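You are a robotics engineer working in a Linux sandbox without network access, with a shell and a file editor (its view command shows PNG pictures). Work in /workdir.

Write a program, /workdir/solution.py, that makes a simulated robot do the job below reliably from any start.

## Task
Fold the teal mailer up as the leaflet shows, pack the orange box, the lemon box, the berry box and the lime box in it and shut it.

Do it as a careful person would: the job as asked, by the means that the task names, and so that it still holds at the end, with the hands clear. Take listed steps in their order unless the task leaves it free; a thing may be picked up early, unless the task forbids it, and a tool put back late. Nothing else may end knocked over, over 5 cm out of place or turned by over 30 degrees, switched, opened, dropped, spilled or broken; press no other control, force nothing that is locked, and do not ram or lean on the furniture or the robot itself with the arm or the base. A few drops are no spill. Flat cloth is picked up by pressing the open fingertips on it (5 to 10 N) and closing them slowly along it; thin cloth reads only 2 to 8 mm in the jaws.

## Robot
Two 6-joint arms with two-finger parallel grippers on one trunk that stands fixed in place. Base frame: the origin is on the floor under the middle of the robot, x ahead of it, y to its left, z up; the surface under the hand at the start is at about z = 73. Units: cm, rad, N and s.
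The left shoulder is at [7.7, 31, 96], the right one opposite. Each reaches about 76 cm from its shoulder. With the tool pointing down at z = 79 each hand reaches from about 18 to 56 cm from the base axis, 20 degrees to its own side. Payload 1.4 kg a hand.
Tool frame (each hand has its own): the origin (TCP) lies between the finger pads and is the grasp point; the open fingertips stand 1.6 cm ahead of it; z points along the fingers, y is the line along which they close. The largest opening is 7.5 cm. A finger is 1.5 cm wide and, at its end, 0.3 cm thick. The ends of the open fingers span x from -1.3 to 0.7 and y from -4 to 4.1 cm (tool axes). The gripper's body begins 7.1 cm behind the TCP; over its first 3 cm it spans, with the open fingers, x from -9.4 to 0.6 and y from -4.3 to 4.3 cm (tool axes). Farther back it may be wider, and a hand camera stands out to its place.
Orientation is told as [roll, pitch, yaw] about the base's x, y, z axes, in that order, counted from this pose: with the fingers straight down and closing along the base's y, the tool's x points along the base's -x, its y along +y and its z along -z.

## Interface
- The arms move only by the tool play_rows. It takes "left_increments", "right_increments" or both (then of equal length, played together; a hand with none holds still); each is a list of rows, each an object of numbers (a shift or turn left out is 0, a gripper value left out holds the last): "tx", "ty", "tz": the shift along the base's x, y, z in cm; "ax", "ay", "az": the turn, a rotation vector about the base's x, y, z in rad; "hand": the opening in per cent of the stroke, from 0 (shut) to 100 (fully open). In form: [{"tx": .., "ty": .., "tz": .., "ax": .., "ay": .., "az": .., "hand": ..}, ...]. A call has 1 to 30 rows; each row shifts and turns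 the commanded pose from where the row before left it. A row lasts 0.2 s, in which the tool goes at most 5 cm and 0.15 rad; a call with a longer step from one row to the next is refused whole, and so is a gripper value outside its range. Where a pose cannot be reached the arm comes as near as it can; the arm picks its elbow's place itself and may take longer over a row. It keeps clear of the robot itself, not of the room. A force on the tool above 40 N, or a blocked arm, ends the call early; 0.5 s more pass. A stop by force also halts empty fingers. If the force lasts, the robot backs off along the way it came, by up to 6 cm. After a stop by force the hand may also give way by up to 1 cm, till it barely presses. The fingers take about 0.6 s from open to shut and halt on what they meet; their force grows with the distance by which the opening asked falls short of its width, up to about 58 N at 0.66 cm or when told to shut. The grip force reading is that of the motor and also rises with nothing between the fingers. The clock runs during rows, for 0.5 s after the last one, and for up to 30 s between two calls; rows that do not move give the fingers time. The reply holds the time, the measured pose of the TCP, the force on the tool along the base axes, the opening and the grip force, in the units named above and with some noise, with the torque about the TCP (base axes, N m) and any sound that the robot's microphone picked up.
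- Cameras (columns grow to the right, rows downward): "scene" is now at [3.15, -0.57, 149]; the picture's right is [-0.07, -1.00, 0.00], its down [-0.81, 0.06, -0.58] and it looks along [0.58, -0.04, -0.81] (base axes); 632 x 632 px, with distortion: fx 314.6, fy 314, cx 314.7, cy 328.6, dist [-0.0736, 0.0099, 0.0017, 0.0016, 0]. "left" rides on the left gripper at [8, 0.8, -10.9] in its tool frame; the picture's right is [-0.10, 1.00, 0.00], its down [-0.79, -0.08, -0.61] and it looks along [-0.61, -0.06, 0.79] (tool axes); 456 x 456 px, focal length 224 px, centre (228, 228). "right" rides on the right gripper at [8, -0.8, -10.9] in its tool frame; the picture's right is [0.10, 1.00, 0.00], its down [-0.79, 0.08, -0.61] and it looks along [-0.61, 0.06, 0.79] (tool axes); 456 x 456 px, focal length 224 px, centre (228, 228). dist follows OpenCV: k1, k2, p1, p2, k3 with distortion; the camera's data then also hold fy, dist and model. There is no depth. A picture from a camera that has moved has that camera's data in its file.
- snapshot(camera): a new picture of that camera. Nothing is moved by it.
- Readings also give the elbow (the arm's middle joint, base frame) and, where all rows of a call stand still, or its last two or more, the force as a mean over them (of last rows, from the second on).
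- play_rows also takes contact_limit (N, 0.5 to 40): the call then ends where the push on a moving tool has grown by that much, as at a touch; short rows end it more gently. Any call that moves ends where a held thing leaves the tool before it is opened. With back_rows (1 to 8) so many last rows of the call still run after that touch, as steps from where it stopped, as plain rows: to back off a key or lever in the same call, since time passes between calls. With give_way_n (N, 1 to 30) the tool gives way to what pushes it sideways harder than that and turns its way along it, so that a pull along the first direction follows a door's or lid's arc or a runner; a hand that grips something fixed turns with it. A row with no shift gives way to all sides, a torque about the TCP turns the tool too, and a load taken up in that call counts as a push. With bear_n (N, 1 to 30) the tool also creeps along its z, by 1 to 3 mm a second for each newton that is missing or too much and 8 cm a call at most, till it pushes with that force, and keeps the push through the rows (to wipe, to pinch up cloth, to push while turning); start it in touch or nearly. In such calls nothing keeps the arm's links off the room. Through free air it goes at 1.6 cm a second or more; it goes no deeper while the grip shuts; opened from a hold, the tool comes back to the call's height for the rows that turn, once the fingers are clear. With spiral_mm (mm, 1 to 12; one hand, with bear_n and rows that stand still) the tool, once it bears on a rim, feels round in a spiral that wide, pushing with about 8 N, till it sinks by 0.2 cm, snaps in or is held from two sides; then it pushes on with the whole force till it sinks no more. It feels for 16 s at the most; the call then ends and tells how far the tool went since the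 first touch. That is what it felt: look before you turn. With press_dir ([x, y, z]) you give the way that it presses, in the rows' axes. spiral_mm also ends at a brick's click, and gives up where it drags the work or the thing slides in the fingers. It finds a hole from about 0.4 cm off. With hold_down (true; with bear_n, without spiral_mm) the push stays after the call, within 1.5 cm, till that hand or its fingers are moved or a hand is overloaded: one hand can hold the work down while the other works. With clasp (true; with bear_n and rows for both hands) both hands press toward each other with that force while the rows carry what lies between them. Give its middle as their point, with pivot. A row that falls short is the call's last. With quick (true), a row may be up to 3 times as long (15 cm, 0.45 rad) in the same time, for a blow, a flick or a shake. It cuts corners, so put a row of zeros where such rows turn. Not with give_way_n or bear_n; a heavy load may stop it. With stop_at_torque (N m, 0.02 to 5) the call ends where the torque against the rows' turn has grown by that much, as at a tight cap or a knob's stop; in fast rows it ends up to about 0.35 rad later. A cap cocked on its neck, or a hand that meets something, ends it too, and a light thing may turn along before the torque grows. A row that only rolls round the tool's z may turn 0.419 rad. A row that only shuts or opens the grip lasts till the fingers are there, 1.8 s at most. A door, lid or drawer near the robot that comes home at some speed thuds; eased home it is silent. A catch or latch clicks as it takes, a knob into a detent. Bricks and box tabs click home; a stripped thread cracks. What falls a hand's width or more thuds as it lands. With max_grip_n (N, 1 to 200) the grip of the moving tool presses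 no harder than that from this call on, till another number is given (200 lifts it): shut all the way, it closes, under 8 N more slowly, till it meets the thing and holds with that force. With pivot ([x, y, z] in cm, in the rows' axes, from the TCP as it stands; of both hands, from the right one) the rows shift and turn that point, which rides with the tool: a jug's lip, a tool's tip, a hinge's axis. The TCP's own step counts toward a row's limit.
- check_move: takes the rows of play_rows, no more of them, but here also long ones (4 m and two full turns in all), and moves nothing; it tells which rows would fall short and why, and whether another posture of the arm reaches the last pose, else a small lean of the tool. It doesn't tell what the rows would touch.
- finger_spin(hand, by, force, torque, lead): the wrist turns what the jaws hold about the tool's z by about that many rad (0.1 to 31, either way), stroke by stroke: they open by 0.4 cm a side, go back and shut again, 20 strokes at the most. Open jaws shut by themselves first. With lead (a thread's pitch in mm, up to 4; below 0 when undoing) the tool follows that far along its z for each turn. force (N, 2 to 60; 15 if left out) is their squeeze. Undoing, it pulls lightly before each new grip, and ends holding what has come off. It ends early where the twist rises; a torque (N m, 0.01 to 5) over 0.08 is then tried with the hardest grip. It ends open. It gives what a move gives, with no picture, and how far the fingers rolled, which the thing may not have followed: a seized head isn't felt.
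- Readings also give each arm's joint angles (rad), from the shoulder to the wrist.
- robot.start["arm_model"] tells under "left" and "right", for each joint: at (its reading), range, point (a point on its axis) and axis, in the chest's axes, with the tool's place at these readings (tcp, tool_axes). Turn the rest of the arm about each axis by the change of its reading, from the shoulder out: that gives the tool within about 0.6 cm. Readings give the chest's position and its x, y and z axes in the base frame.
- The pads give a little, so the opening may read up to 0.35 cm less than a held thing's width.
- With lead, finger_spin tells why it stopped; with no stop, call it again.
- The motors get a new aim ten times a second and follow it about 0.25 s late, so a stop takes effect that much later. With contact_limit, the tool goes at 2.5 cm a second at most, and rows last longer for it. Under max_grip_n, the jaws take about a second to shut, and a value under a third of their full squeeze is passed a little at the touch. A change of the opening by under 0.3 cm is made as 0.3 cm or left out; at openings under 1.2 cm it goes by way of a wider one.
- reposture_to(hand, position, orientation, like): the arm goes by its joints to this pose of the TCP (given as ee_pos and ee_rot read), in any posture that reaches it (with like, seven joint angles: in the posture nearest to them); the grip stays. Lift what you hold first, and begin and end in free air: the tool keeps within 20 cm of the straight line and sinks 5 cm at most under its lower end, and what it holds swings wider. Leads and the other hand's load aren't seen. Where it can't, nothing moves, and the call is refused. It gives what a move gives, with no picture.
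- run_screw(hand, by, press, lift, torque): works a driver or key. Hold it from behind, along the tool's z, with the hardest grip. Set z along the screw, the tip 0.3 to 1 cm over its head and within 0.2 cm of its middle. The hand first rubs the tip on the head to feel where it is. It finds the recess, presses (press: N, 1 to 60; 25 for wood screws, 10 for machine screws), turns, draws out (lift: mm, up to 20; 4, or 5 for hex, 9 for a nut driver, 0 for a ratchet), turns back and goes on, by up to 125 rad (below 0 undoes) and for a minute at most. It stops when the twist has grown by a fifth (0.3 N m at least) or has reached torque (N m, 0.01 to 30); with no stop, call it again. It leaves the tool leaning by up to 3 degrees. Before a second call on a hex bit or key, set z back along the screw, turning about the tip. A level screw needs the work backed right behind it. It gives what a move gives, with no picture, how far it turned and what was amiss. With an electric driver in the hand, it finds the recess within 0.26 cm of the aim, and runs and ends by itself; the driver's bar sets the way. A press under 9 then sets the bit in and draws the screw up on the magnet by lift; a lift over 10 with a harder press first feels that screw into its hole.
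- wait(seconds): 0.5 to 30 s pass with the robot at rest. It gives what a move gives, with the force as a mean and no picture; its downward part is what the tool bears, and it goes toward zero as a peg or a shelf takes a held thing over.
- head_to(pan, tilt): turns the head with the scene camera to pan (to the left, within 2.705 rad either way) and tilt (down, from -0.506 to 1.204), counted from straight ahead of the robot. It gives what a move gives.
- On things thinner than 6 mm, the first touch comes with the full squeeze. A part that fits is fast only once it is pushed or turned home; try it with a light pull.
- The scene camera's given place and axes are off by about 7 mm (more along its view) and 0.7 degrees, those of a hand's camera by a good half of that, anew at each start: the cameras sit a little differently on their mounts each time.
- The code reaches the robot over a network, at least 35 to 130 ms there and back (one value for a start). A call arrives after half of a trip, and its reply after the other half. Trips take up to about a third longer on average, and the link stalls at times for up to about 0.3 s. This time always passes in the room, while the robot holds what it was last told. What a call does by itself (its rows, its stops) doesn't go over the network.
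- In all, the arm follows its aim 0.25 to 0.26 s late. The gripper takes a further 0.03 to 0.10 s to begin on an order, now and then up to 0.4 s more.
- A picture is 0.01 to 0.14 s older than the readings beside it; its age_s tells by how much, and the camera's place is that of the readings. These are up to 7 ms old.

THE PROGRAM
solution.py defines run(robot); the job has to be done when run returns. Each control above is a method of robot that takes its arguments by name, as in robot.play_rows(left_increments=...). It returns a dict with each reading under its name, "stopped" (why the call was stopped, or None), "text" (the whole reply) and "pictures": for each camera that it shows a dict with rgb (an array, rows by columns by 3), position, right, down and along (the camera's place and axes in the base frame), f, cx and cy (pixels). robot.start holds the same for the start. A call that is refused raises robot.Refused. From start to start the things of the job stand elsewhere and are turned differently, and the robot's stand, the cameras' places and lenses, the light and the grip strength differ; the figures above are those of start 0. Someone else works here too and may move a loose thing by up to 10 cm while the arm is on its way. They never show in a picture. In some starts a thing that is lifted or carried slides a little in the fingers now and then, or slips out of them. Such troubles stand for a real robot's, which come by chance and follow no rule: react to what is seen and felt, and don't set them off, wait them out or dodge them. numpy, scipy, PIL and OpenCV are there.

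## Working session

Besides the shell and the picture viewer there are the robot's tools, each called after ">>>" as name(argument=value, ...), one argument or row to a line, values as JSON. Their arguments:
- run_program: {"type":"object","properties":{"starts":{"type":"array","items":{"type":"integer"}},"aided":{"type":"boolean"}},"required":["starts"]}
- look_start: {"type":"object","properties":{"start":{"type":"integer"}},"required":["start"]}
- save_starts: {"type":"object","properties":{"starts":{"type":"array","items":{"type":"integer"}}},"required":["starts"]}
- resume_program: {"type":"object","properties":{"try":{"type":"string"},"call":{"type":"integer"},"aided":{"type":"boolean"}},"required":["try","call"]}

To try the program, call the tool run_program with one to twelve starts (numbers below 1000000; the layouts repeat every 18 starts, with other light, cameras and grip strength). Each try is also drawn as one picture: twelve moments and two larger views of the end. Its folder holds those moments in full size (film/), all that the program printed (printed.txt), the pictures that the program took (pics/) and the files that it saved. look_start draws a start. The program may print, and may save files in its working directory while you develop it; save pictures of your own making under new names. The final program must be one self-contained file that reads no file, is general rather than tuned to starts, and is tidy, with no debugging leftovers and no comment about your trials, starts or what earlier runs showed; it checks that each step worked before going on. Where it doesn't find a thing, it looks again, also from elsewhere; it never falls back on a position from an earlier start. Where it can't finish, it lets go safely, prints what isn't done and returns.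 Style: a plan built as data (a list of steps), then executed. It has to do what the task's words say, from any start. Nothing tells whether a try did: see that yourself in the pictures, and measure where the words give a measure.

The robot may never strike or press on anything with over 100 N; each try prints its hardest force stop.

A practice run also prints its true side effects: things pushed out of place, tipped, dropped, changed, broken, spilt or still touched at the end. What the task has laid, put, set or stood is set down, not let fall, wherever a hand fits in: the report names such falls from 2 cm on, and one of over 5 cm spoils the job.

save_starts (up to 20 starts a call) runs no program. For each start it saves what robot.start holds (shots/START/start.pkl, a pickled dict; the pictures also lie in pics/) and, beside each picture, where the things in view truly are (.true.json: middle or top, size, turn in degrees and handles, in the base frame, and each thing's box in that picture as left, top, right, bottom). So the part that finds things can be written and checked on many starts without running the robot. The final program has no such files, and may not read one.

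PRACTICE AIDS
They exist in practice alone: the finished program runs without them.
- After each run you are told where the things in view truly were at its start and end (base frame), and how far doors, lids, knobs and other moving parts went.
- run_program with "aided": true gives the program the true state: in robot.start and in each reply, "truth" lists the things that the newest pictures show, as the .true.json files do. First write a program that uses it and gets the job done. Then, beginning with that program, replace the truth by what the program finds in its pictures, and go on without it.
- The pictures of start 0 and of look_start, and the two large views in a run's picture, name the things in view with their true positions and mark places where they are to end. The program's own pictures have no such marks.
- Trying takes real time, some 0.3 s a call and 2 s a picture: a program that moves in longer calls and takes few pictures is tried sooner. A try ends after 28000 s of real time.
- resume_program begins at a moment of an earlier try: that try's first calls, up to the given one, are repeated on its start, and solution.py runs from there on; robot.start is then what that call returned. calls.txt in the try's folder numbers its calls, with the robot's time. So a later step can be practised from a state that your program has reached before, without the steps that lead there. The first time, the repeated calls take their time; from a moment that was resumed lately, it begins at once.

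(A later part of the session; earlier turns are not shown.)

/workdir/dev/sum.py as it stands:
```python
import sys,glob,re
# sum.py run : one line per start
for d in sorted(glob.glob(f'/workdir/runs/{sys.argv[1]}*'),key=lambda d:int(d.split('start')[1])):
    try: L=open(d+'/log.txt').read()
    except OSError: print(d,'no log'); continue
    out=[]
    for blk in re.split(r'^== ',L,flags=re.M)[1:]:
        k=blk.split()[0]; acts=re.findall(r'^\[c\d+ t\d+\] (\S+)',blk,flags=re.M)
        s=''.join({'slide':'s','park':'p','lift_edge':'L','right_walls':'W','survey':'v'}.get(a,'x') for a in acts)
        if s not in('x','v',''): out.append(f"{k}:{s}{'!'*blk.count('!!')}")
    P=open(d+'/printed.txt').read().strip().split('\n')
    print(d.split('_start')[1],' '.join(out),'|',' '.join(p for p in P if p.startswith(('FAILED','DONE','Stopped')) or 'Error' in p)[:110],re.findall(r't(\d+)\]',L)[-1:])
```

>>> run_program(
  starts=[29,31,30,36,37,38,39,40,41,42,43,44],
  aided=true,
)

```text
start 29: the program ran to its end; ended at 288 s after 175 calls; force stops 0; side effects: none; picture: runs/152_start29/film.png
truly, at the start (base frame, cm): teal mailer middle [28.3, -8.4, 73.1], turned -90.0 degrees; orange box middle [26.4, 13.1, 73.9], turned -13.0 degrees; teal mailer inside top [28.7, -8.3, 73.2], turned -90.0 degrees; lemon box middle [42.1, -37.9, 73.9], turned -35.0 degrees; berry box middle [43.9, 6.7, 74.0], turned 130.0 degrees; lime box middle [25.2, -37.6, 73.9], turned 4.0 degrees; teal mailer right inner wall middle [28.3, -24.5, 73.1], turned to -0.0 degrees (shut 90.0, open 0.0); teal mailer left wall top middle [28.2, 5.2, 73.1], turned to 0.0 degrees (shut 90.0, open 0.0); teal mailer left outer wall middle [28.3, 2.4, 73.1], turned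 to 0.0 degrees (shut 90.0, open 0.0); teal mailer right wall top middle [28.3, -21.9, 73.1], turned to -0.0 degrees (shut 90.0, open 0.0); teal mailer left inner wall middle [28.2, 7.8, 73.1], turned to 0.0 degrees (shut 90.0, open 0.0); teal mailer left front ear middle [21.0, 1.8, 73.1], turned to -0.0 degrees (shut 90.0, open 0.0); teal mailer left back ear middle [35.5, 1.8, 73.1], turned to 0.0 degrees (shut 90.0, open 0.0); teal mailer right outer wall middle [28.3, -19.1, 73.1], turned to -0.0 degrees (shut 90.0, open 0.0); teal mailer right back ear middle [35.5, -18.5, 73.1], turned to 0.0 degrees (shut 90.0, open 0.0); teal mailer right front ear middle [21.1, -18.5, 73.1], turned to -0.0 degrees (shut 90.0, open 0.0)
truly, at the end (base frame, cm): teal mailer middle [30.4, -4.1, 73.1], turned -73.0 degrees; orange box middle [52.8, 19.0, 73.9], turned 1.0 degrees; teal mailer inside top [30.8, -3.9, 73.2], turned -73.0 degrees; lemon box middle [42.1, -37.9, 73.9], turned -35.0 degrees; berry box middle [42.3, 15.7, 74.0], turned 126.0 degrees; lime box middle [25.2, -37.6, 73.9], turned 4.0 degrees; mill crank middle [39.0, 40.3, 76.1], turned -90.0 degrees; ring burr middle [33.5, 48.5, 74.3], turned -120.0 degrees; cracked liner middle [39.5, -59.0, 81.7], turned 90.0 degrees; domed thumb nut middle [45.0, 37.0, 75.0], turned 90.0 degrees; setting wheel middle [45.0, 43.3, 74.4], turned 90.0 degrees; mill spindle middle [51.0, 43.5, 80.0], turned 90.0 degrees; parts board middle [45.0, 40.0, 74.1], turned -90.0 degrees; teal mailer right inner wall middle [35.2, -19.5, 73.1], turned to 0.0 degrees (shut 90.0, open 0.0); cone burr middle [51.0, 37.0, 75.1], turned 90.0 degrees; teal mailer right front ear middle [26.5, -15.9, 73.1], turned to 0.0 degrees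 (shut 90.0, open 0.0)
truly, parts that move: teal mailer right inner wall turns from 90 (shut) to 0 (open) degrees: -0 at the start, -0 to -0 on the way, 0 at the end; teal mailer left wall top turns from 90 (shut) to 0 (open) degrees: 0 at the start, 0 to 0 on the way, 0 at the end; teal mailer left outer wall turns from 90 (shut) to 0 (open) degrees: 0 at the start, 0 to 0 on the way, 0 at the end; teal mailer right wall top turns from 90 (shut) to 0 (open) degrees: -0 at the start, -0 to -0 on the way, 0 at the end; teal mailer left inner wall turns from 90 (shut) to 0 (open) degrees: 0 at the start, 0 to 0 on the way, 0 at the end; teal mailer left front ear turns from 90 (shut) to 0 (open) degrees: -0 at the start, -0 to -0 on the way, 0 at the end; teal mailer left back ear turns from 90 (shut) to 0 (open) degrees: 0 at the start, 0 to 0 on the way, 0 at the end; teal mailer right outer wall turns from 90 (shut) to 0 (open) degrees: -0 at the start, -0 to -0 on the way, 0 at the end
move the boxes aside: the mailer has moved
move the boxes aside: the mailer has moved
move the boxes aside: the mailer has moved
move the boxes aside: the mailer has moved
move the boxes aside: the mailer has moved
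move the boxes aside: the mailer has moved
move the boxes aside: the mailer has moved
move the boxes aside: the mailer has moved
move the boxes aside: the mailer has moved
move the boxes aside: the mailer has moved
FAILED 1 could not move the boxes aside
c 175 cpu 49 {'park': 12}

start 31: the program ran to its end; ended at 268 s after 152 calls; force stops 0; side effects: none; picture: runs/152_start31/film.png
truly, at the start (base frame, cm): teal mailer middle [25.4, 5.1, 73.1], turned -85.0 degrees; orange box middle [48.3, 23.4, 73.9], turned -137.0 degrees; teal mailer inside top [25.8, 5.2, 73.2], turned -85.0 degrees; lemon box middle [35.0, -25.8, 73.9], turned -14.0 degrees; berry box middle [36.1, 34.0, 73.9], turned -129.0 degrees; lime box middle [54.0, -22.0, 73.9], turned -68.0 degrees; teal mailer left lid wing middle [39.4, 15.6, 73.1], turned to 0.0 degrees (shut 90.0, open 0.0); teal mailer right inner wall middle [26.7, -11.0, 73.1], turned to -0.0 degrees (shut 90.0, open 0.0); teal mailer right back ear middle [33.4, -4.4, 73.1], turned to 0.0 degrees (shut 90.0, open 0.0); teal mailer left back ear middle [31.7, 15.8, 73.1], turned to 0.0 degrees (shut 90.0, open 0.0); teal mailer right wall top middle [26.5, -8.3, 73.1], turned to -0.0 degrees (shut 90.0, open 0.0); teal mailer right lid wing middle [40.9, -2.9, 73.1], turned to 0.0 degrees (shut 90.0, open 0.0); teal mailer right outer wall middle [26.3, -5.6, 73.1], turned to -0.0 degrees (shut 90.0, open 0.0); teal mailer left inner wall middle [24.0, 21.3, 73.1], turned to -0.0 degrees (shut 90.0, open 0.0); teal mailer left wall top middle [24.3, 18.6, 73.1], turned to -0.0 degrees (shut 90.0, open 0.0); teal mailer left outer wall middle [24.5, 15.9, 73.1], turned to -0.0 degrees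 (shut 90.0, open 0.0)
truly, at the end (base frame, cm): teal mailer middle [31.4, 2.8, 73.1], turned -57.0 degrees; orange box middle [46.6, 31.5, 73.9], turned 180.0 degrees; teal mailer inside top [31.7, 3.0, 73.2], turned -57.0 degrees; lemon box middle [35.0, -25.8, 73.9], turned -14.0 degrees; berry box middle [36.1, 34.0, 73.9], turned -129.0 degrees; lime box middle [45.9, -26.0, 73.9], turned 1.0 degrees; cracked liner middle [39.5, -44.0, 81.7], turned 90.0 degrees; flask cup middle [37.5, -60.0, 89.6], turned -90.0 degrees; flask casing middle [37.5, -60.0, 80.5], turned -90.0 degrees; mill crank middle [39.0, 55.3, 76.1], turned -90.0 degrees; domed thumb nut middle [45.0, 52.0, 75.0], turned 90.0 degrees; ring burr middle [33.5, 63.5, 74.3], turned -120.0 degrees; parts board middle [45.0, 55.0, 74.1], turned -90.0 degrees; setting wheel middle [45.0, 58.3, 74.4], turned 90.0 degrees; mill spindle middle [51.0, 58.5, 80.0], turned 90.0 degrees; teal mailer left inner wall middle [22.5, 16.4, 73.1], turned to -0.0 degrees (shut 90.0, open 0.0)
truly, parts that move: teal mailer left lid wing turns from 90 (shut) to 0 (open) degrees: 0 at the start, 0 to 0.2 on the way, 0.2 at the end; teal mailer right inner wall turns from 90 (shut) to 0 (open) degrees: -0 at the start, -0 to -0 on the way, 0 at the end; teal mailer right back ear turns from 90 (shut) to 0 (open) degrees: 0 at the start, 0 to 0.1 on the way, 0.1 at the end; teal mailer left back ear turns from 90 (shut) to 0 (open) degrees: 0 at the start, 0 to 0.1 on the way, 0 at the end; teal mailer right wall top turns from 90 (shut) to 0 (open) degrees: -0 at the start, -0 to 0.5 on the way, 0.5 at the end; teal mailer right lid wing turns from 90 (shut) to 0 (open) degrees: 0 at the start, 0 to 0.2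 on the way, 0.2 at the end; teal mailer right outer wall turns from 90 (shut) to 0 (open) degrees: -0 at the start, -0 to 0.1 on the way, -0 at the end; teal mailer left inner wall turns from 90 (shut) to 0 (open) degrees: -0 at the start, -0 to -0 on the way, -0 at the end
lift the front wall's edge: no hand reaches the edge
lift the front wall's edge: no hand reaches the edge
lift the front wall's edge: no hand reaches the edge
lift the front wall's edge: no hand reaches the edge
lift the front wall's edge: no hand reaches the edge
lift the front wall's edge: no hand reaches the edge
lift the front wall's edge: no hand reaches the edge
lift the front wall's edge: no hand reaches the edge
lift the front wall's edge: no hand reaches the edge
lift the front wall's edge: no hand reaches the edge
FAILED 4 could not lift the front wall's edge
c 152 cpu 83 {'survey': 2, 'park': 2, 'slide first': 2, 'lift_edge front': 10}

start 30: the program ran to its end; ended at 1544 s after 820 calls; force stops 0; side effects: none; picture: runs/152_start30/film.png
truly, at the start (base frame, cm): teal mailer middle [31.2, 6.3, 73.1], turned -92.0 degrees; orange box middle [33.1, 23.4, 74.1], turned -13.0 degrees; teal mailer inside top [31.6, 6.3, 73.2], turned -92.0 degrees; lemon box middle [41.0, -21.9, 73.9], turned -172.0 degrees; berry box middle [52.9, 13.3, 74.1], turned 14.0 degrees; lime box middle [37.4, -30.5, 73.9], turned 88.0 degrees; mill crank middle [39.0, 50.3, 76.1], turned -90.0 degrees; ring burr middle [33.5, 58.5, 74.3], turned -120.0 degrees; teal mailer right inner wall middle [30.5, -9.9, 73.1], turned to -0.0 degrees (shut 90.0, open 0.0); teal mailer right wall top middle [30.6, -7.2, 73.1], turned to -0.0 degrees (shut 90.0, open 0.0); teal mailer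 right outer wall middle [30.7, -4.5, 73.1], turned to -0.0 degrees (shut 90.0, open 0.0); domed thumb nut middle [45.0, 47.0, 75.0], turned 90.0 degrees; teal mailer right front ear middle [23.5, -3.5, 73.1], turned to -0.0 degrees (shut 90.0, open 0.0); teal mailer right back ear middle [38.0, -4.1, 73.1], turned to -0.0 degrees (shut 90.0, open 0.0); setting wheel middle [45.0, 53.3, 74.4], turned 90.0 degrees; parts board middle [45.0, 50.0, 74.1], turned -90.0 degrees
truly, at the end (base frame, cm): cracked liner middle [39.5, -49.0, 81.7], turned 90.0 degrees; flask cup middle [37.5, -65.0, 89.6], turned -90.0 degrees; mill crank middle [39.0, 50.3, 76.1], turned -90.0 degrees; domed thumb nut middle [45.0, 47.0, 75.0], turned 90.0 degrees; ring burr middle [33.5, 58.5, 74.3], turned -120.0 degrees; flask casing middle [37.5, -65.0, 80.5], turned -90.0 degrees; parts board middle [45.0, 50.0, 74.1], turned -90.0 degrees; setting wheel middle [45.0, 53.3, 74.4], turned 90.0 degrees; mill spindle middle [51.0, 53.5, 80.0], turned 90.0 degrees; cone burr middle [51.0, 47.0, 75.1], turned 90.0 degrees; teal mailer right wall top middle [41.9, -8.9, 78.1], turned to 93.3 degrees (shut 90.0, open 0.0); mill body middle [47.0, 70.0, 76.5], turned -90.0 degrees; teal mailer left wall top middle [41.9, 7.2, 78.1], turned to 88.5 degrees (shut 90.0, open 0.0); teal mailer right outer wall middle [41.9, -9.2, 75.6], turned to 89.5 degrees (shut 90.0, open 0.0); teal mailer right inner wall middle [41.9, -8.6, 75.6], turned to 85.9 degrees (shut 90.0, open 0.0); teal mailer left outer wall middle [41.9, 7.4, 75.6], turned to 89.5 degrees (shut 90.0, open 0.0)
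truly, parts that move: teal mailer right inner wall turns from 90 (shut) to 0 (open) degrees: -0 at the start, -0 to 107.7 on the way, 85.9 at the end; teal mailer right wall top turns from 90 (shut) to 0 (open) degrees: -0 at the start, -0.1 to 103.4 on the way, 93.3 at the end; teal mailer right outer wall turns from 90 (shut) to 0 (open) degrees: -0 at the start, -2 to 90.5 on the way, 89.5 at the end; teal mailer right front ear turns from 90 (shut) to 0 (open) degrees: -0 at the start, -22.1 to 154.2 on the way, 89.4 at the end; teal mailer right back ear turns from 90 (shut) to 0 (open) degrees: -0 at the start, -11.3 to 146.2 on the way, 89.4 at the end; teal mailer left inner wall turns from 90 (shut) to 0 (open) degrees: -0 at the start, -0.6 to 107.8 on the way, 90.7 at the end; teal mailer left wall top turns from 90 (shut) to 0 (open) degrees: -0 at the start, -1.2 to 103.2 on the way, 88.5 at the end; teal mailer back wall turns from 90 (shut) to 0 (open) degrees: -0 at the start, -0.1 to 146 on the way, 90.9 at the end
DONE 26
c 820 cpu 176 {'survey': 2, 'park': 4, 'lift_edge front': 2, 'slide upright': 4, 'crease_front': 2, 'crease_ears right': 2, 'lift_edge left inner': 3}

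start 36: the program ran to its end; ended at 1502 s after 784 calls; force stops 1, the hardest at 40 N; side effects: none; picture: runs/152_start36/film.png
truly, at the start (base frame, cm): teal mailer middle [37.1, -0.8, 73.1], turned -73.0 degrees; orange box middle [58.7, 29.6, 73.9], turned -70.0 degrees; teal mailer inside top [37.4, -0.7, 73.2], turned -73.0 degrees; lemon box middle [55.3, -36.3, 73.9], turned -177.0 degrees; berry box middle [52.1, 15.4, 74.1], turned 45.0 degrees; lime box middle [53.8, -25.6, 73.9], turned -147.0 degrees; mill crank middle [44.0, 50.3, 76.1], turned -90.0 degrees; ring burr middle [38.5, 58.5, 74.3], turned -120.0 degrees; domed thumb nut middle [50.0, 47.0, 75.0], turned 90.0 degrees; setting wheel middle [50.0, 53.3, 74.4], turned 90.0 degrees; parts board middle [50.0, 50.0, 74.1], turned -90.0 degrees; mill spindle middle [56.0, 53.5, 80.0], turned 90.0 degrees; flask cup middle [42.5, -65.0, 89.6], turned -90.0 degrees; cracked liner middle [44.5, -49.0, 81.7], turned 90.0 degrees; cone burr middle [56.0, 47.0, 75.1], turned 90.0 degrees; mill body middle [52.0, 70.0, 76.5], turned -90.0 degrees
truly, at the end (base frame, cm): cracked liner middle [44.5, -49.0, 81.7], turned 90.0 degrees; flask cup middle [42.5, -65.0, 89.6], turned -90.0 degrees; mill crank middle [44.0, 50.3, 76.1], turned -90.0 degrees; ring burr middle [38.5, 58.5, 74.3], turned -120.0 degrees; domed thumb nut middle [50.0, 47.0, 75.0], turned 90.0 degrees; flask casing middle [42.5, -65.0, 80.5], turned -90.0 degrees; parts board middle [50.0, 50.0, 74.1], turned -90.0 degrees; setting wheel middle [50.0, 53.3, 74.4], turned 90.0 degrees; mill spindle middle [56.0, 53.5, 80.0], turned 90.0 degrees; cone burr middle [56.0, 47.0, 75.1], turned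 90.0 degrees; teal mailer right wall top middle [42.1, -9.0, 78.1], turned to 87.4 degrees (shut 90.0, open 0.0); teal mailer right outer wall middle [42.1, -9.3, 75.6], turned to 89.5 degrees (shut 90.0, open 0.0); teal mailer right inner wall middle [42.1, -8.8, 75.7], turned to 91.7 degrees (shut 90.0, open 0.0); teal mailer left wall top middle [41.8, 7.1, 78.1], turned to 91.9 degrees (shut 90.0, open 0.0); teal mailer left outer wall middle [41.7, 7.3, 75.6], turned to 89.5 degrees (shut 90.0, open 0.0)
truly, parts that move: teal mailer left inner wall turns from 90 (shut) to 0 (open) degrees: 0 at the start, 0 to 105.9 on the way, 87.2 at the end; teal mailer front wall turns from 90 (shut) to 0 (open) degrees: -0 at the start, -0 to 144.5 on the way, 89.1 at the end; teal mailer back wall turns from 90 (shut) to 0 (open) degrees: -0 at the start, -0.2 to 144.2 on the way, 90.4 at the end; teal mailer left outer wall turns from 90 (shut) to 0 (open) degrees: 0 at the start, -4.3 to 90.5 on the way, 89.5 at the end; teal mailer left front ear turns from 90 (shut) to 0 (open) degrees: -0 at the start, -14.2 to 153.1 on the way, 89.4 at the end; teal mailer left back ear turns from 90 (shut) to 0 (open) degrees: 0 at the start, -7.5 to 138.9 on the way, 89.4 at the end; teal mailer right outer wall turns from 90 (shut) to 0 (open) degrees: -0 at the start, -0.4 to 90.6 on the way, 89.5 at the end; teal mailer left wall top turns from 90 (shut) to 0 (open) degrees: 0 at the start, -0.6 to 103.5 on the way, 91.9 at the end
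lift the front wall's edge: a move was cut short: stopped in row 4 (right hand): the force on the tool passed its limit at 40 N (the readings are from after the stop); the commanded pose is now the measured one
DONE 26
c 784 cpu 175 {'survey': 2, 'park': 2, 'lift_edge front': 4, 'lift_edge right wing': 2, 'slide upright': 3, 'crease_ears right': 2, 'crease_wing left': 2}

start 37: the program ran to its end; ended at 1611 s after 860 calls; force stops 0; side effects: none; picture: runs/152_start37/film.png
truly, at the start (base frame, cm): teal mailer middle [48.8, 7.8, 73.1], turned -94.0 degrees; orange box middle [56.3, 28.4, 73.9], turned -66.0 degrees; teal mailer inside top [49.2, 7.8, 73.2], turned -94.0 degrees; lemon box middle [61.4, -24.0, 73.9], turned -153.0 degrees; berry box middle [65.8, 13.0, 74.1], turned -151.0 degrees; lime box middle [51.0, -29.8, 73.9], turned -26.0 degrees; teal mailer right front ear middle [40.9, -1.8, 73.1], turned to -0.0 degrees (shut 90.0, open 0.0); teal mailer right inner wall middle [47.7, -8.4, 73.1], turned to -0.0 degrees (shut 90.0, open 0.0); ring burr middle [48.5, 58.5, 74.3], turned -120.0 degrees; teal mailer right wall top middle [47.9, -5.7, 73.1], turned to -0.0 degrees (shut 90.0, open 0.0); teal mailer right outer wall middle [48.1, -3.0, 73.1], turned to -0.0 degrees (shut 90.0, open 0.0); mill crank middle [54.0, 50.3, 76.1], turned -90.0 degrees; teal mailer front wall middle [41.5, 8.3, 73.1], turned to -0.0 degrees (shut 90.0, open 0.0); teal mailer right back ear middle [55.3, -2.9, 73.1], turned to 0.0 degrees (shut 90.0, open 0.0); setting wheel middle [60.0, 53.3, 74.4], turned 90.0 degrees; domed thumb nut middle [60.0, 47.0, 75.0], turned 90.0 degrees
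truly, at the end (base frame, cm): cracked liner middle [54.5, -49.0, 81.7], turned 90.0 degrees; flask cup middle [52.5, -65.0, 89.6], turned -90.0 degrees; mill crank middle [54.0, 50.3, 76.1], turned -90.0 degrees; teal mailer right wall top middle [41.5, -9.9, 78.1], turned to 92.2 degrees (shut 90.0, open 0.0); flask casing middle [52.5, -65.0, 80.5], turned -90.0 degrees; teal mailer right outer wall middle [41.5, -10.1, 75.6], turned to 89.5 degrees (shut 90.0, open 0.0); teal mailer right inner wall middle [41.5, -9.6, 75.7], turned to 87.0 degrees (shut 90.0, open 0.0); domed thumb nut middle [60.0, 47.0, 75.0], turned 90.0 degrees; setting wheel middle [60.0, 53.3, 74.4], turned 90.0 degrees; parts board middle [60.0, 50.0, 74.1], turned -90.0 degrees
truly, parts that move: teal mailer right front ear turns from 90 (shut) to 0 (open) degrees: -0 at the start, -16.7 to 150.9 on the way, 89.4 at the end; teal mailer right inner wall turns from 90 (shut) to 0 (open) degrees: -0 at the start, -0.7 to 108.9 on the way, 87 at the end; teal mailer right wall top turns from 90 (shut) to 0 (open) degrees: -0 at the start, -0.1 to 99.7 on the way, 92.2 at the end; teal mailer right outer wall turns from 90 (shut) to 0 (open) degrees: -0 at the start, -0.3 to 90.5 on the way, 89.5 at the end; teal mailer front wall turns from 90 (shut) to 0 (open) degrees: -0 at the start, -0 to 145.1 on the way, 89.1 at the end; teal mailer right back ear turns from 90 (shut) to 0 (open) degrees: 0 at the start, -6.4 to 145.7 on the way, 89.4 at the end; teal mailer left front ear turns from 90 (shut) to 0 (open) degrees: -0 at the start, -16.7 to 146.8 on the way, 89.4 at the end; teal mailer left inner wall turns from 90 (shut) to 0 (open) degrees: 0 at the start, -0.3 to 109 on the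 way, 88.1 at the end
pack the lemon box: the box is not in the jaws
DONE 26
c 860 cpu 202 {'survey': 2, 'park': 3, 'slide first': 2, 'lift_edge front': 4, 'lift_edge right wing': 2, 'slide upright': 4, 'crease_front': 3, 'lift_edge right inner': 2, 'lift_edge left inner': 2, 'pack lemon': 2}

start 38: the program ran to its end; ended at 1774 s after 1022 calls; force stops 3, the hardest at 40 N; side effects: none; picture: runs/152_start38/film.png
truly, at the start (base frame, cm): teal mailer middle [41.1, 15.0, 73.1], turned -100.0 degrees; orange box middle [40.6, 33.1, 74.1], turned -78.0 degrees; teal mailer inside top [41.5, 14.9, 73.2], turned -100.0 degrees; lemon box middle [56.2, -17.9, 73.9], turned -141.0 degrees; berry box middle [54.0, 40.4, 73.9], turned -19.0 degrees; lime box middle [45.2, -16.0, 73.9], turned -7.0 degrees; teal mailer left front ear middle [35.7, 26.2, 73.1], turned to -0.0 degrees (shut 90.0, open 0.0); teal mailer left wall top middle [43.4, 28.3, 73.1], turned to -0.0 degrees (shut 90.0, open 0.0); teal mailer left outer wall middle [42.9, 25.6, 73.1], turned to -0.0 degrees (shut 90.0, open 0.0); teal mailer left inner wall middle [43.8, 30.9, 73.1], turned to 0.0 degrees (shut 90.0, open 0.0); teal mailer right front ear middle [32.3, 6.2, 73.1], turned to 0.0 degrees (shut 90.0, open 0.0); teal mailer right inner wall middle [38.4, -1.0, 73.1], turned to -0.0 degrees (shut 90.0, open 0.0); teal mailer right wall top middle [38.8, 1.6, 73.1], turned to -0.0 degrees (shut 90.0, open 0.0); teal mailer right outer wall middle [39.3, 4.3, 73.1], turned to 0.0 degrees (shut 90.0, open 0.0); teal mailer front wall middle [33.8, 16.2, 73.1], turned to 0.0 degrees (shut 90.0, open 0.0); teal mailer left back ear middle [49.9, 23.8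, 73.1], turned to 0.0 degrees (shut 90.0, open 0.0)
truly, at the end (base frame, cm): teal mailer middle [47.8, 2.8, 73.1], turned -68.0 degrees; orange box middle [55.5, 31.4, 73.9], turned -1.0 degrees; teal mailer inside top [48.2, 3.0, 73.2], turned -68.0 degrees; lemon box middle [37.9, -26.5, 73.9], turned 180.0 degrees; berry box middle [54.0, 40.4, 73.9], turned -19.0 degrees; lime box middle [48.9, -26.1, 73.9], turned 0.0 degrees; flask cup middle [47.5, -55.0, 89.6], turned -90.0 degrees; cracked liner middle [49.5, -39.0, 81.7], turned 90.0 degrees; flask casing middle [47.5, -55.0, 80.5], turned -90.0 degrees; teal mailer left inner wall middle [41.9, 17.8, 73.6], turned to 12.0 degrees (shut 90.0, open 0.0); teal mailer left wall top middle [42.8, 15.4, 73.1], turned to -1.3 degrees (shut 90.0, open 0.0); domed thumb nut middle [55.0, 57.0, 75.0], turned 90.0 degrees; ring burr middle [43.5, 68.5, 74.3], turned -120.0 degrees; teal mailer left lid wing middle [54.1, 15.3, 81.4], turned to 0.1 degrees (shut 90.0, open 0.0); teal mailer left front ear middle [40.2, 8.5, 76.2], turned to 86.7 degrees (shut 90.0, open 0.0); teal mailer left outer wall middle [43.8, 12.9, 73.1], turned to 0.1 degrees (shut 90.0, open 0.0)
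truly, parts that move: teal mailer left front ear turns from 90 (shut) to 0 (open) degrees: -0 at the start, -11.5 to 147.6 on the way, 86.7 at the end; teal mailer left wall top turns from 90 (shut) to 0 (open) degrees: -0 at the start, -4.9 to 12.1 on the way, -1.3 at the end; teal mailer left outer wall turns from 90 (shut) to 0 (open) degrees: -0 at the start, -14.5 to 6.1 on the way, 0.1 at the end; teal mailer left inner wall turns from 90 (shut) to 0 (open) degrees: 0 at the start, 0 to 33.4 on the way, 12 at the end; teal mailer right front ear turns from 90 (shut) to 0 (open) degrees: 0 at the start, -11.5 to 172 on the way, 98.5 at the end; teal mailer right inner wall turns from 90 (shut) to 0 (open) degrees: -0 at the start, -0.1 to 26.1 on the way, 11.4 at the end; teal mailer right wall top turns from 90 (shut) to 0 (open) degrees: -0 at the start, -0.1 to 16.7 on the way, 11.9 at the end; teal mailer right outer wall turns from 90 (shut) to 0 (open) degrees: 0 at the start, -0.2 to 164.6 on the way, 93.4 at the end
roll the left side over and latch it: the mailer has moved
roll the left side over and latch it: the mailer has moved
FAILED 14 could not slide the mailer to its place
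c 1022 cpu 239 {'survey': 2, 'park': 3, 'slide first': 2, 'lift_edge front': 4, 'slide upright': 27, 'right_walls': 3, 'latch_side right': 3, 'lift_edge left inner': 2, 'latch_side left': 2}

start 39: the program ran to its end; ended at 1586 s after 847 calls; force stops 0; side effects: none; picture: runs/152_start39/film.png
truly, at the start (base frame, cm): teal mailer middle [43.3, -1.9, 73.1], turned -56.0 degrees; orange box middle [56.4, 30.5, 73.9], turned -11.0 degrees; teal mailer inside top [43.6, -1.7, 73.2], turned -56.0 degrees; lemon box middle [47.3, -26.7, 73.9], turned -168.0 degrees; berry box middle [69.2, 22.3, 73.9], turned 143.0 degrees; lime box middle [60.7, -21.5, 73.9], turned -82.0 degrees; flask cup middle [52.5, -60.0, 89.6], turned -90.0 degrees; cracked liner middle [54.5, -44.0, 81.7], turned 90.0 degrees; ring burr middle [48.5, 63.5, 74.3], turned -120.0 degrees; mill crank middle [54.0, 55.3, 76.1], turned -90.0 degrees; flask casing middle [52.5, -60.0, 80.5], turned -90.0 degrees; domed thumb nut middle [60.0, 52.0, 75.0], turned 90.0 degrees; parts board middle [60.0, 55.0, 74.1], turned -90.0 degrees; setting wheel middle [60.0, 58.3, 74.4], turned 90.0 degrees; teal mailer left inner wall middle [34.2, 11.5, 73.1], turned to -0.0 degrees (shut 90.0, open 0.0); teal mailer right front ear middle [43.0, -14.3, 73.1], turned to -0.0 degrees (shut 90.0, open 0.0)
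truly, at the end (base frame, cm): flask cup middle [52.5, -60.0, 89.6], turned -90.0 degrees; cracked liner middle [54.5, -44.0, 81.7], turned 90.0 degrees; flask casing middle [52.5, -60.0, 80.5], turned -90.0 degrees; mill crank middle [54.0, 55.3, 76.1], turned -90.0 degrees; ring burr middle [48.5, 63.5, 74.3], turned -120.0 degrees; teal mailer left wall top middle [41.9, 10.2, 78.1], turned to 91.5 degrees (shut 90.0, open 0.0); teal mailer left outer wall middle [41.8, 10.5, 75.6], turned to 89.5 degrees (shut 90.0, open 0.0); teal mailer left inner wall middle [41.9, 9.9, 75.7], turned to 87.6 degrees (shut 90.0, open 0.0); domed thumb nut middle [60.0, 52.0, 75.0], turned 90.0 degrees; teal mailer right wall top middle [42.9, -5.9, 78.1], turned to 86.9 degrees (shut 90.0, open 0.0); parts board middle [60.0, 55.0, 74.1], turned -90.0 degrees
truly, parts that move: teal mailer left inner wall turns from 90 (shut) to 0 (open) degrees: -0 at the start, -0 to 106.8 on the way, 87.6 at the end; teal mailer right front ear turns from 90 (shut) to 0 (open) degrees: -0 at the start, -3.3 to 149 on the way, 89.4 at the end; teal mailer left wall top turns from 90 (shut) to 0 (open) degrees: -0 at the start, -0.9 to 101.1 on the way, 91.5 at the end; teal mailer left back ear turns from 90 (shut) to 0 (open) degrees: 0 at the start, -9.2 to 142.6 on the way, 89.4 at the end; teal mailer left outer wall turns from 90 (shut) to 0 (open) degrees: -0 at the start, -2.2 to 90.5 on the way, 89.5 at the end; teal mailer back wall turns from 90 (shut) to 0 (open) degrees: -0 at the start, -0.1 to 145 on the way, 90.5 at the end; teal mailer left front ear turns from 90 (shut) to 0 (open) degrees: -0 at the start, -6.3 to 150.9 on the way, 89.4 at the end; teal mailer front wall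 turns from 90 (shut) to 0 (open) degrees: 0 at the start, 0 to 139 on the way, 89.1 at the end
move the boxes aside: the box is not in the jaws
lift the right side's edge: a move was cut short: stopped in row 4 (right hand): the held thing left the tool; the commanded pose is now the measured one
DONE 26
c 847 cpu 195 {'survey': 2, 'park': 3, 'slide first': 2, 'lift_edge front': 5, 'slide upright': 4, 'crease_front': 2, 'lift_edge right inner': 2, 'lift_edge left inner': 2}

start 40: the program ran to its end; ended at 1578 s after 841 calls; force stops 1, the hardest at 40 N; side effects: none; picture: runs/152_start40/film.png
truly, at the start (base frame, cm): teal mailer middle [41.3, -4.6, 73.1], turned -123.0 degrees; orange box middle [55.4, 28.7, 73.9], turned 22.0 degrees; teal mailer inside top [41.6, -4.9, 73.2], turned -123.0 degrees; lemon box middle [58.5, -27.0, 73.9], turned -8.0 degrees; berry box middle [67.8, 20.0, 73.9], turned -137.0 degrees; lime box middle [64.4, -16.7, 74.0], turned -178.0 degrees; flask cup middle [52.5, -60.0, 89.6], turned -90.0 degrees; flask casing middle [52.5, -60.0, 80.5], turned -90.0 degrees; teal mailer left front ear middle [40.8, 7.8, 73.1], turned to -0.0 degrees (shut 90.0, open 0.0); teal mailer front wall middle [35.1, -0.6, 73.1], turned to -0.0 degrees (shut 90.0, open 0.0); cracked liner middle [54.5, -44.0, 81.7], turned 90.0 degrees; teal mailer left outer wall middle [47.2, 4.4, 73.1], turned to -0.0 degrees (shut 90.0, open 0.0); teal mailer left wall top middle [48.7, 6.7, 73.1], turned to 0.0 degrees (shut 90.0, open 0.0); teal mailer left inner wall middle [50.1, 8.9, 73.1], turned to 0.0 degrees (shut 90.0, open 0.0); teal mailer right front ear middle [29.7, -9.2, 73.1], turned to -0.0 degrees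 (shut 90.0, open 0.0); teal mailer left back ear middle [52.9, -0.1, 73.1], turned to 0.0 degrees (shut 90.0, open 0.0)
truly, at the end (base frame, cm): flask cup middle [52.5, -60.0, 89.6], turned -90.0 degrees; cracked liner middle [54.5, -44.0, 81.7], turned 90.0 degrees; flask casing middle [52.5, -60.0, 80.5], turned -90.0 degrees; mill crank middle [54.0, 55.3, 76.1], turned -90.0 degrees; teal mailer left wall top middle [42.4, 10.0, 78.1], turned to 91.6 degrees (shut 90.0, open 0.0); ring burr middle [48.5, 63.5, 74.3], turned -120.0 degrees; teal mailer left outer wall middle [42.4, 10.2, 75.6], turned to 89.5 degrees (shut 90.0, open 0.0); domed thumb nut middle [60.0, 52.0, 75.0], turned 90.0 degrees
truly, parts that move: teal mailer left front ear turns from 90 (shut) to 0 (open) degrees: -0 at the start, -13.1 to 149.7 on the way, 89.4 at the end; teal mailer front wall turns from 90 (shut) to 0 (open) degrees: -0 at the start, -0 to 143.9 on the way, 89.1 at the end; teal mailer left outer wall turns from 90 (shut) to 0 (open) degrees: -0 at the start, -1.2 to 90.5 on the way, 89.5 at the end; teal mailer left wall top turns from 90 (shut) to 0 (open) degrees: 0 at the start, -0.8 to 103.2 on the way, 91.6 at the end; teal mailer left inner wall turns from 90 (shut) to 0 (open) degrees: 0 at the start, 0 to 107.6 on the way, 87.6 at the end; teal mailer right front ear turns from 90 (shut) to 0 (open) degrees: -0 at the start, -13.1 to 150.2 on the way, 89.4 at the end; teal mailer left back ear turns from 90 (shut) to 0 (open) degrees: 0 at the start, -6.7 to 147.1 on the way, 89.4 at the end; teal mailer right inner wall turns from 90 (shut) to 0 (open) degrees: -0 at the start, -1.2 to 108.7 on the way, 89.7 at the end
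slide the mailer to its place: a move was cut short: stopped in row 10 (right hand): the force on the tool passed its limit at 40 N (the readings are from after the stop); the commanded pose is now the measured one
lift the right side's edge: a move was cut short: stopped in row 4 (right hand): the held thing left the tool; the commanded pose is now the measured one
lift the left side's edge: a move was cut short: stopped in row 4 (left hand): the held thing left the tool; the commanded pose is now the measured one
DONE 26
c 841 cpu 180 {'survey': 2, 'park': 2, 'slide first': 3, 'lift_edge front': 2, 'slide upright': 3, 'crease_front': 2, 'lift_edge right inner': 3, 'close_row': 2}

start 41: the program ran to its end; ended at 1435 s after 770 calls; force stops 0; side effects: none; picture: runs/152_start41/film.png
truly, at the start (base frame, cm): teal mailer middle [37.2, 0.6, 73.1], turned -57.0 degrees; orange box middle [46.4, 32.7, 73.9], turned 145.0 degrees; teal mailer inside top [37.6, 0.8, 73.2], turned -57.0 degrees; lemon box middle [54.5, -17.8, 73.9], turned -93.0 degrees; berry box middle [61.9, 18.7, 73.9], turned -51.0 degrees; lime box middle [52.3, -29.8, 73.9], turned 125.0 degrees; teal mailer right front ear middle [36.6, -11.8, 73.1], turned to -0.0 degrees (shut 90.0, open 0.0); teal mailer front wall middle [31.0, -3.3, 73.1], turned to 0.0 degrees (shut 90.0, open 0.0); teal mailer right outer wall middle [43.1, -8.5, 73.1], turned to -0.0 degrees (shut 90.0, open 0.0); teal mailer right wall top middle [44.5, -10.8, 73.1], turned to -0.0 degrees (shut 90.0, open 0.0); teal mailer left front ear middle [25.7, 5.3, 73.1], turned to -0.0 degrees (shut 90.0, open 0.0); teal mailer left wall top middle [29.9, 12.0, 73.1], turned to -0.0 degrees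 (shut 90.0, open 0.0); teal mailer left inner wall middle [28.5, 14.3, 73.1], turned to -0.0 degrees (shut 90.0, open 0.0); teal mailer right inner wall middle [46.0, -13.0, 73.1], turned to -0.0 degrees (shut 90.0, open 0.0); teal mailer left outer wall middle [31.4, 9.7, 73.1], turned to -0.0 degrees (shut 90.0, open 0.0); teal mailer right back ear middle [48.8, -4.0, 73.1], turned to 0.0 degrees (shut 90.0, open 0.0)
truly, at the end (base frame, cm): flask cup middle [47.5, -60.0, 89.6], turned -90.0 degrees; cracked liner middle [49.5, -44.0, 81.7], turned 90.0 degrees; flask casing middle [47.5, -60.0, 80.5], turned -90.0 degrees; mill crank middle [49.0, 55.3, 76.1], turned -90.0 degrees; ring burr middle [43.5, 63.5, 74.3], turned -120.0 degrees; domed thumb nut middle [55.0, 52.0, 75.0], turned 90.0 degrees; teal mailer left wall top middle [41.3, 9.4, 78.1], turned to 93.0 degrees (shut 90.0, open 0.0); parts board middle [55.0, 55.0, 74.1], turned -90.0 degrees; setting wheel middle [55.0, 58.3, 74.4], turned 90.0 degrees; teal mailer left outer wall middle [41.3, 9.6, 75.6], turned to 89.5 degrees (shut 90.0, open 0.0); teal mailer left inner wall middle [41.3, 9.1, 75.6], turned to 86.2 degrees (shut 90.0, open 0.0); teal mailer right wall top middle [41.4, -6.8, 78.1], turned to 94.4 degrees (shut 90.0, open 0.0); mill spindle middle [61.0, 58.5, 80.0], turned 90.0 degrees; cone burr middle [61.0, 52.0, 75.1], turned 90.0 degrees
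truly, parts that move: teal mailer right front ear turns from 90 (shut) to 0 (open) degrees: -0 at the start, -14.3 to 149.3 on the way, 89.4 at the end; teal mailer front wall turns from 90 (shut) to 0 (open) degrees: 0 at the start, 0 to 144.5 on the way, 89.1 at the end; teal mailer right outer wall turns from 90 (shut) to 0 (open) degrees: -0 at the start, -0.3 to 90.6 on the way, 89.5 at the end; teal mailer right wall top turns from 90 (shut) to 0 (open) degrees: -0 at the start, -0 to 102.6 on the way, 94.4 at the end; teal mailer left front ear turns from 90 (shut) to 0 (open) degrees: -0 at the start, -14.3 to 151.1 on the way, 89.4 at the end; teal mailer left wall top turns from 90 (shut) to 0 (open) degrees: -0 at the start, -0.6 to 103.2 on the way, 93 at the end; teal mailer left inner wall turns from 90 (shut) to 0 (open) degrees: -0 at the start, -0 to 107.5 on the way, 86.2 at the end; teal mailer right inner wall turns from 90 (shut) to 0 (open) degrees: -0 at the start, -0.1 to 107.1 on the way, 84.8 at the end
lift the left side's edge: a move was cut short: stopped in row 4 (left hand): the held thing left the tool; the commanded pose is now the measured one
DONE 26
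c 770 cpu 171 {'survey': 2, 'park': 2, 'lift_edge front': 4, 'slide upright': 4, 'lift_edge left inner': 3}

start 42: the program ran to its end; ended at 426 s after 259 calls; force stops 0; side effects: none; picture: runs/152_start42/film.png
truly, at the start (base frame, cm): teal mailer middle [33.7, -12.1, 73.1], turned -125.0 degrees; orange box middle [38.4, 22.9, 73.9], turned 16.0 degrees; teal mailer inside top [34.0, -12.3, 73.2], turned -125.0 degrees; lemon box middle [35.7, -34.9, 73.9], turned 110.0 degrees; berry box middle [59.0, 20.3, 73.9], turned 101.0 degrees; lime box middle [51.1, -29.2, 74.1], turned 41.0 degrees; teal mailer right back ear middle [33.8, -24.6, 73.1], turned to 0.0 degrees (shut 90.0, open 0.0); teal mailer right outer wall middle [27.5, -21.0, 73.1], turned to 0.0 degrees (shut 90.0, open 0.0); teal mailer right wall top middle [25.9, -23.2, 73.1], turned to -0.0 degrees (shut 90.0, open 0.0); teal mailer back wall middle [39.7, -16.4, 73.1], turned to -0.0 degrees (shut 90.0, open 0.0); teal mailer right inner wall middle [24.4, -25.4, 73.1], turned to -0.0 degrees (shut 90.0, open 0.0); teal mailer right lid wing middle [40.5, -28.2, 73.1], turned to 0.0 degrees (shut 90.0, open 0.0); teal mailer right front ear middle [21.9, -16.3, 73.1], turned to 0.0 degrees (shut 90.0, open 0.0); teal mailer lid middle [45.7, -20.5, 73.1], turned to -0.0 degrees (shut 90.0, open 0.0); teal mailer front wall middle [27.6, -7.9, 73.1], turned to 0.0 degrees (shut 90.0, open 0.0); teal mailer left front ear middle [33.6, 0.3, 73.1], turned to -0.0 degrees (shut 90.0, open 0.0)
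truly, at the end (base frame, cm): teal mailer middle [32.8, -1.3, 73.1], turned -61.0 degrees; orange box middle [59.0, 26.8, 73.9], turned 1.0 degrees; teal mailer inside top [33.2, -1.1, 73.2], turned -61.0 degrees; lemon box middle [35.7, -34.9, 73.9], turned 110.0 degrees; berry box middle [37.4, 30.4, 73.9], turned 180.0 degrees; lime box middle [46.2, -36.8, 73.9], turned 1.0 degrees; cracked liner middle [39.5, -49.0, 81.7], turned 90.0 degrees; flask cup middle [37.5, -65.0, 89.6], turned -90.0 degrees; mill crank middle [39.0, 50.3, 76.1], turned -90.0 degrees; domed thumb nut middle [45.0, 47.0, 75.0], turned 90.0 degrees; ring burr middle [33.5, 58.5, 74.3], turned -120.0 degrees; flask casing middle [37.5, -65.0, 80.5], turned -90.0 degrees; parts board middle [45.0, 50.0, 74.1], turned -90.0 degrees; setting wheel middle [45.0, 53.3, 74.4], turned 90.0 degrees; mill spindle middle [51.0, 53.5, 80.0], turned 90.0 degrees; cone burr middle [51.0, 47.0, 75.1], turned 90.0 degrees
truly, parts that move: teal mailer right back ear turns from 90 (shut) to 0 (open) degrees: 0 at the start, 0 to 0.2 on the way, 0.2 at the end; teal mailer right outer wall turns from 90 (shut) to 0 (open) degrees: 0 at the start, 0 to 0.1 on the way, -0 at the end; teal mailer right wall top turns from 90 (shut) to 0 (open) degrees: -0 at the start, -0 to 0.2 on the way, 0.2 at the end; teal mailer back wall turns from 90 (shut) to 0 (open) degrees: -0 at the start, -0 to -0 on the way, -0 at the end; teal mailer right inner wall turns from 90 (shut) to 0 (open) degrees: -0 at the start, -0 to -0 on the way, 0 at the end; teal mailer right lid wing turns from 90 (shut) to 0 (open) degrees: 0 at the start, 0 to 0.8 on the way, 0.8 at the end; teal mailer right front ear turns from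 90 (shut) to 0 (open) degrees: 0 at the start, 0 to 0.1 on the way, 0.1 at the end; teal mailer lid turns from 90 (shut) to 0 (open) degrees: -0 at the start, -0 to 0.2 on the way, 0 at the end
move the boxes aside: the box is not in the jaws
lift the front wall's edge: no hand reaches the edge
lift the front wall's edge: no hand reaches the edge
lift the front wall's edge: no hand reaches the edge
lift the front wall's edge: no hand reaches the edge
lift the front wall's edge: no hand reaches the edge
lift the front wall's edge: no hand reaches the edge
lift the front wall's edge: no hand reaches the edge
lift the front wall's edge: no hand reaches the edge
lift the front wall's edge: no hand reaches the edge
lift the front wall's edge: no hand reaches the edge
FAILED 4 could not lift the front wall's edge
c 259 cpu 103 {'survey': 2, 'park': 6, 'slide first': 5, 'lift_edge front': 10}

start 43: the program ran to its end; ended at 1540 s after 836 calls; force stops 0; side effects: none; picture: runs/152_start43/film.png
truly, at the start (base frame, cm): teal mailer middle [36.0, -8.8, 73.1], turned -61.0 degrees; orange box middle [50.0, 10.5, 74.0], turned 128.0 degrees; teal mailer inside top [36.3, -8.6, 73.2], turned -61.0 degrees; lemon box middle [37.3, -39.4, 73.9], turned -88.0 degrees; berry box middle [36.0, 17.2, 73.9], turned -20.0 degrees; lime box middle [51.9, -27.5, 73.9], turned 174.0 degrees; teal mailer left wall top middle [29.4, 3.0, 73.1], turned to 0.0 degrees (shut 90.0, open 0.0); teal mailer left inner wall middle [28.2, 5.4, 73.1], turned to 0.0 degrees (shut 90.0, open 0.0); teal mailer left back ear middle [37.4, 3.5, 73.1], turned to 0.0 degrees (shut 90.0, open 0.0); teal mailer left outer wall middle [30.8, 0.6, 73.1], turned to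 0.0 degrees (shut 90.0, open 0.0); teal mailer left lid wing middle [44.5, 6.5, 73.1], turned to 0.0 degrees (shut 90.0, open 0.0); teal mailer left front ear middle [24.7, -3.4, 73.1], turned to -0.0 degrees (shut 90.0, open 0.0); teal mailer back wall middle [42.5, -5.3, 73.1], turned to -0.0 degrees (shut 90.0, open 0.0); teal mailer lid middle [48.8, -1.7, 73.1], turned to -0.0 degrees (shut 90.0, open 0.0); teal mailer front wall middle [29.5, -12.4, 73.1], turned to -0.0 degrees (shut 90.0, open 0.0); teal mailer right front ear middle [34.5, -21.2, 73.1], turned to -0.0 degrees (shut 90.0, open 0.0)
truly, at the end (base frame, cm): cracked liner middle [44.5, -54.0, 81.7], turned 90.0 degrees; mill crank middle [44.0, 45.3, 76.1], turned -90.0 degrees; ring burr middle [38.5, 53.5, 74.3], turned -120.0 degrees; flask cup middle [42.5, -70.0, 89.6], turned -90.0 degrees; domed thumb nut middle [50.0, 42.0, 75.0], turned 90.0 degrees; setting wheel middle [50.0, 48.3, 74.4], turned 90.0 degrees; parts board middle [50.0, 45.0, 74.1], turned -90.0 degrees; mill spindle middle [56.0, 48.5, 80.0], turned 90.0 degrees; cone burr middle [56.0, 42.0, 75.1], turned 90.0 degrees; flask casing middle [42.5, -70.0, 80.5], turned -90.0 degrees; teal mailer right wall top middle [43.1, -12.8, 78.1], turned to 90.2 degrees (shut 90.0, open 0.0); teal mailer right outer wall middle [43.1, -13.0, 75.6], turned to 89.5 degrees (shut 90.0, open 0.0); teal mailer right inner wall middle [43.1, -12.5, 75.7], turned to 88.9 degrees (shut 90.0, open 0.0); mill body middle [52.0, 65.0, 76.5], turned -90.0 degrees
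truly, parts that move: teal mailer left wall top turns from 90 (shut) to 0 (open) degrees: 0 at the start, -1.3 to 102 on the way, 91.5 at the end; teal mailer left inner wall turns from 90 (shut) to 0 (open) degrees: 0 at the start, 0 to 108 on the way, 87.7 at the end; teal mailer left back ear turns from 90 (shut) to 0 (open) degrees: 0 at the start, -9.2 to 143.3 on the way, 89.4 at the end; teal mailer left outer wall turns from 90 (shut) to 0 (open) degrees: 0 at the start, -0.6 to 90.5 on the way, 89.5 at the end; teal mailer left lid wing turns from 90 (shut) to 0 (open) degrees: 0 at the start, 0 to 154.7 on the way, 91.4 at the end; teal mailer left front ear turns from 90 (shut) to 0 (open) degrees: -0 at the start, -19 to 149.4 on the way, 89.4 at the end; teal mailer back wall turns from 90 (shut) to 0 (open) degrees: -0 at the start, -0.2 to 145 on the way, 90.2 at the end; teal mailer lid turns from 90 (shut) to 0 (open) degrees: -0 at the start, -38.5 to 91.2 on the way, 91.1 at the end
pack the orange box: the box is not in the jaws
DONE 26
c 836 cpu 189 {'survey': 2, 'park': 4, 'lift_edge front': 5, 'lift_edge right wing': 2, 'slide upright': 3, 'lift_edge right inner': 2, 'pack orange': 2}

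start 44: the program ran to its end; ended at 1396 s after 747 calls; force stops 0; side effects: none; picture: runs/152_start44/film.png
truly, at the start (base frame, cm): teal mailer middle [36.9, 8.8, 73.1], turned -57.0 degrees; orange box middle [42.0, 25.8, 74.1], turned -125.0 degrees; teal mailer inside top [37.2, 9.1, 73.2], turned -57.0 degrees; lemon box middle [47.0, -19.9, 73.9], turned -121.0 degrees; berry box middle [53.1, 21.6, 74.1], turned -150.0 degrees; lime box middle [59.1, -20.2, 73.9], turned 76.0 degrees; flask cup middle [42.5, -60.0, 89.6], turned -90.0 degrees; cracked liner middle [44.5, -44.0, 81.7], turned 90.0 degrees; teal mailer left outer wall middle [31.1, 17.9, 73.1], turned to 0.0 degrees (shut 90.0, open 0.0); teal mailer left front ear middle [25.3, 13.5, 73.1], turned to -0.0 degrees (shut 90.0, open 0.0); teal mailer left wall top middle [29.6, 20.2, 73.1], turned to 0.0 degrees (shut 90.0, open 0.0); teal mailer left inner wall middle [28.2, 22.5, 73.1], turned to 0.0 degrees (shut 90.0, open 0.0); flask casing middle [42.5, -60.0, 80.5], turned -90.0 degrees; teal mailer front wall middle [30.7, 4.9, 73.1], turned to -0.0 degrees (shut 90.0, open 0.0); teal mailer left back ear middle [37.5, 21.3, 73.1], turned to 0.1 degrees (shut 90.0, open 0.0); teal mailer back wall middle [43.1, 12.8, 73.1], turned to -0.0 degrees (shut 90.0, open 0.0)
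truly, at the end (base frame, cm): cracked liner middle [44.5, -44.0, 81.7], turned 90.0 degrees; flask cup middle [42.5, -60.0, 89.6], turned -90.0 degrees; flask casing middle [42.5, -60.0, 80.5], turned -90.0 degrees; mill crank middle [44.0, 55.3, 76.1], turned -90.0 degrees; domed thumb nut middle [50.0, 52.0, 75.0], turned 90.0 degrees; ring burr middle [38.5, 63.5, 74.3], turned -120.0 degrees; parts board middle [50.0, 55.0, 74.1], turned -90.0 degrees; cone burr middle [56.0, 52.0, 75.1], turned 90.0 degrees; teal mailer left wall top middle [42.8, 9.4, 78.1], turned to 91.8 degrees (shut 90.0, open 0.0); teal mailer left outer wall middle [42.8, 9.7, 75.6], turned to 89.5 degrees (shut 90.0, open 0.0); teal mailer left inner wall middle [42.8, 9.2, 75.7], turned to 87.4 degrees (shut 90.0, open 0.0); teal mailer right wall top middle [42.4, -6.7, 78.1], turned to 92.1 degrees (shut 90.0, open 0.0); teal mailer right outer wall middle [42.4, -6.9, 75.6], turned to 89.5 degrees (shut 90.0, open 0.0)
truly, parts that move: teal mailer left outer wall turns from 90 (shut) to 0 (open) degrees: 0 at the start, -0.7 to 90.5 on the way, 89.5 at the end; teal mailer left front ear turns from 90 (shut) to 0 (open) degrees: -0 at the start, -16.9 to 153.2 on the way, 89.4 at the end; teal mailer left wall top turns from 90 (shut) to 0 (open) degrees: 0 at the start, -0.6 to 103.4 on the way, 91.8 at the end; teal mailer left inner wall turns from 90 (shut) to 0 (open) degrees: 0 at the start, 0 to 106.9 on the way, 87.4 at the end; teal mailer front wall turns from 90 (shut) to 0 (open) degrees: -0 at the start, -0 to 145.2 on the way, 89.1 at the end; teal mailer left back ear turns from 90 (shut) to 0 (open) degrees: 0.1 at the start, -12.5 to 144.7 on the way, 89.4 at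 the end; teal mailer back wall turns from 90 (shut) to 0 (open) degrees: -0 at the start, -0.1 to 146.6 on the way, 90.1 at the end; teal mailer left lid wing turns from 90 (shut) to 0 (open) degrees: -0 at the start, -0 to 163.4 on the way, 96.7 at the end
DONE 26
c 747 cpu 166 {'survey': 2, 'park': 4, 'slide first': 2, 'lift_edge front': 3, 'slide upright': 3}
```

```bash
cd /workdir; python3 dev/sum.py 152
```

```text
29 1:pppppppppppp!!!!!!!!!! | FAILED 1 could not move the boxes aside ['267']
30 1:pppps 4:LL 5:L 8:s 9:xsx 10:xsx 13:LWx 14:LLLx 16:sx | DONE 26 ['1486']
31 1:ppss 4:LLLLLLLLLL!!!!!!!!!! | FAILED 4 could not lift the front wall's edge ['254']
36 1:pps 4:LLLL! 5:LL 8:s 10:xsx 13:LWx 14:Lx 20:xsx | DONE 26 ['1445']
37 1:pppss 4:LLLL 5:sLL 8:s 9:xsxsx 13:LLWx 14:sLLx 16:xx! | DONE 26 ['1557']
38 1:pppss 4:LLLL 5:L 8:s 13:LWxWxsWx 14:sLxssssssssssLxssssssssssssss!! | FAILED 14 could not slide the mailer to its place ['1748']
39 1:pps! 4:LLLsLL 5:sL 8:s 9:xsx 12:sx 13:LLWx! 14:LLx 15:px 22:sx | DONE 26 ['1530']
40 1:psss! 4:LL 5:sL 8:s 9:xx 13:LLLWx! 14:Lx! 15:px 16:sx 19:xx 21:sx | DONE 26 ['1518']
41 1:pps 4:LLLL 5:L 8:s 13:sLWx 14:LLLx! 15:sx 20:sx | DONE 26 ['1379']
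42 1:ppppssppsss! 4:LLLLLLLLLL!!!!!!!!!! | FAILED 4 could not lift the front wall's edge ['413']
43 1:ppps 4:LLLLL 5:LL 8:s 13:LLWx 14:Lx 15:sxpx! 20:sx | DONE 26 ['1512']
44 1:ppppss 4:LLL 5:L 8:s 13:LWx 14:Lx 15:sx 17:sx | DONE 26 ['1338']
```

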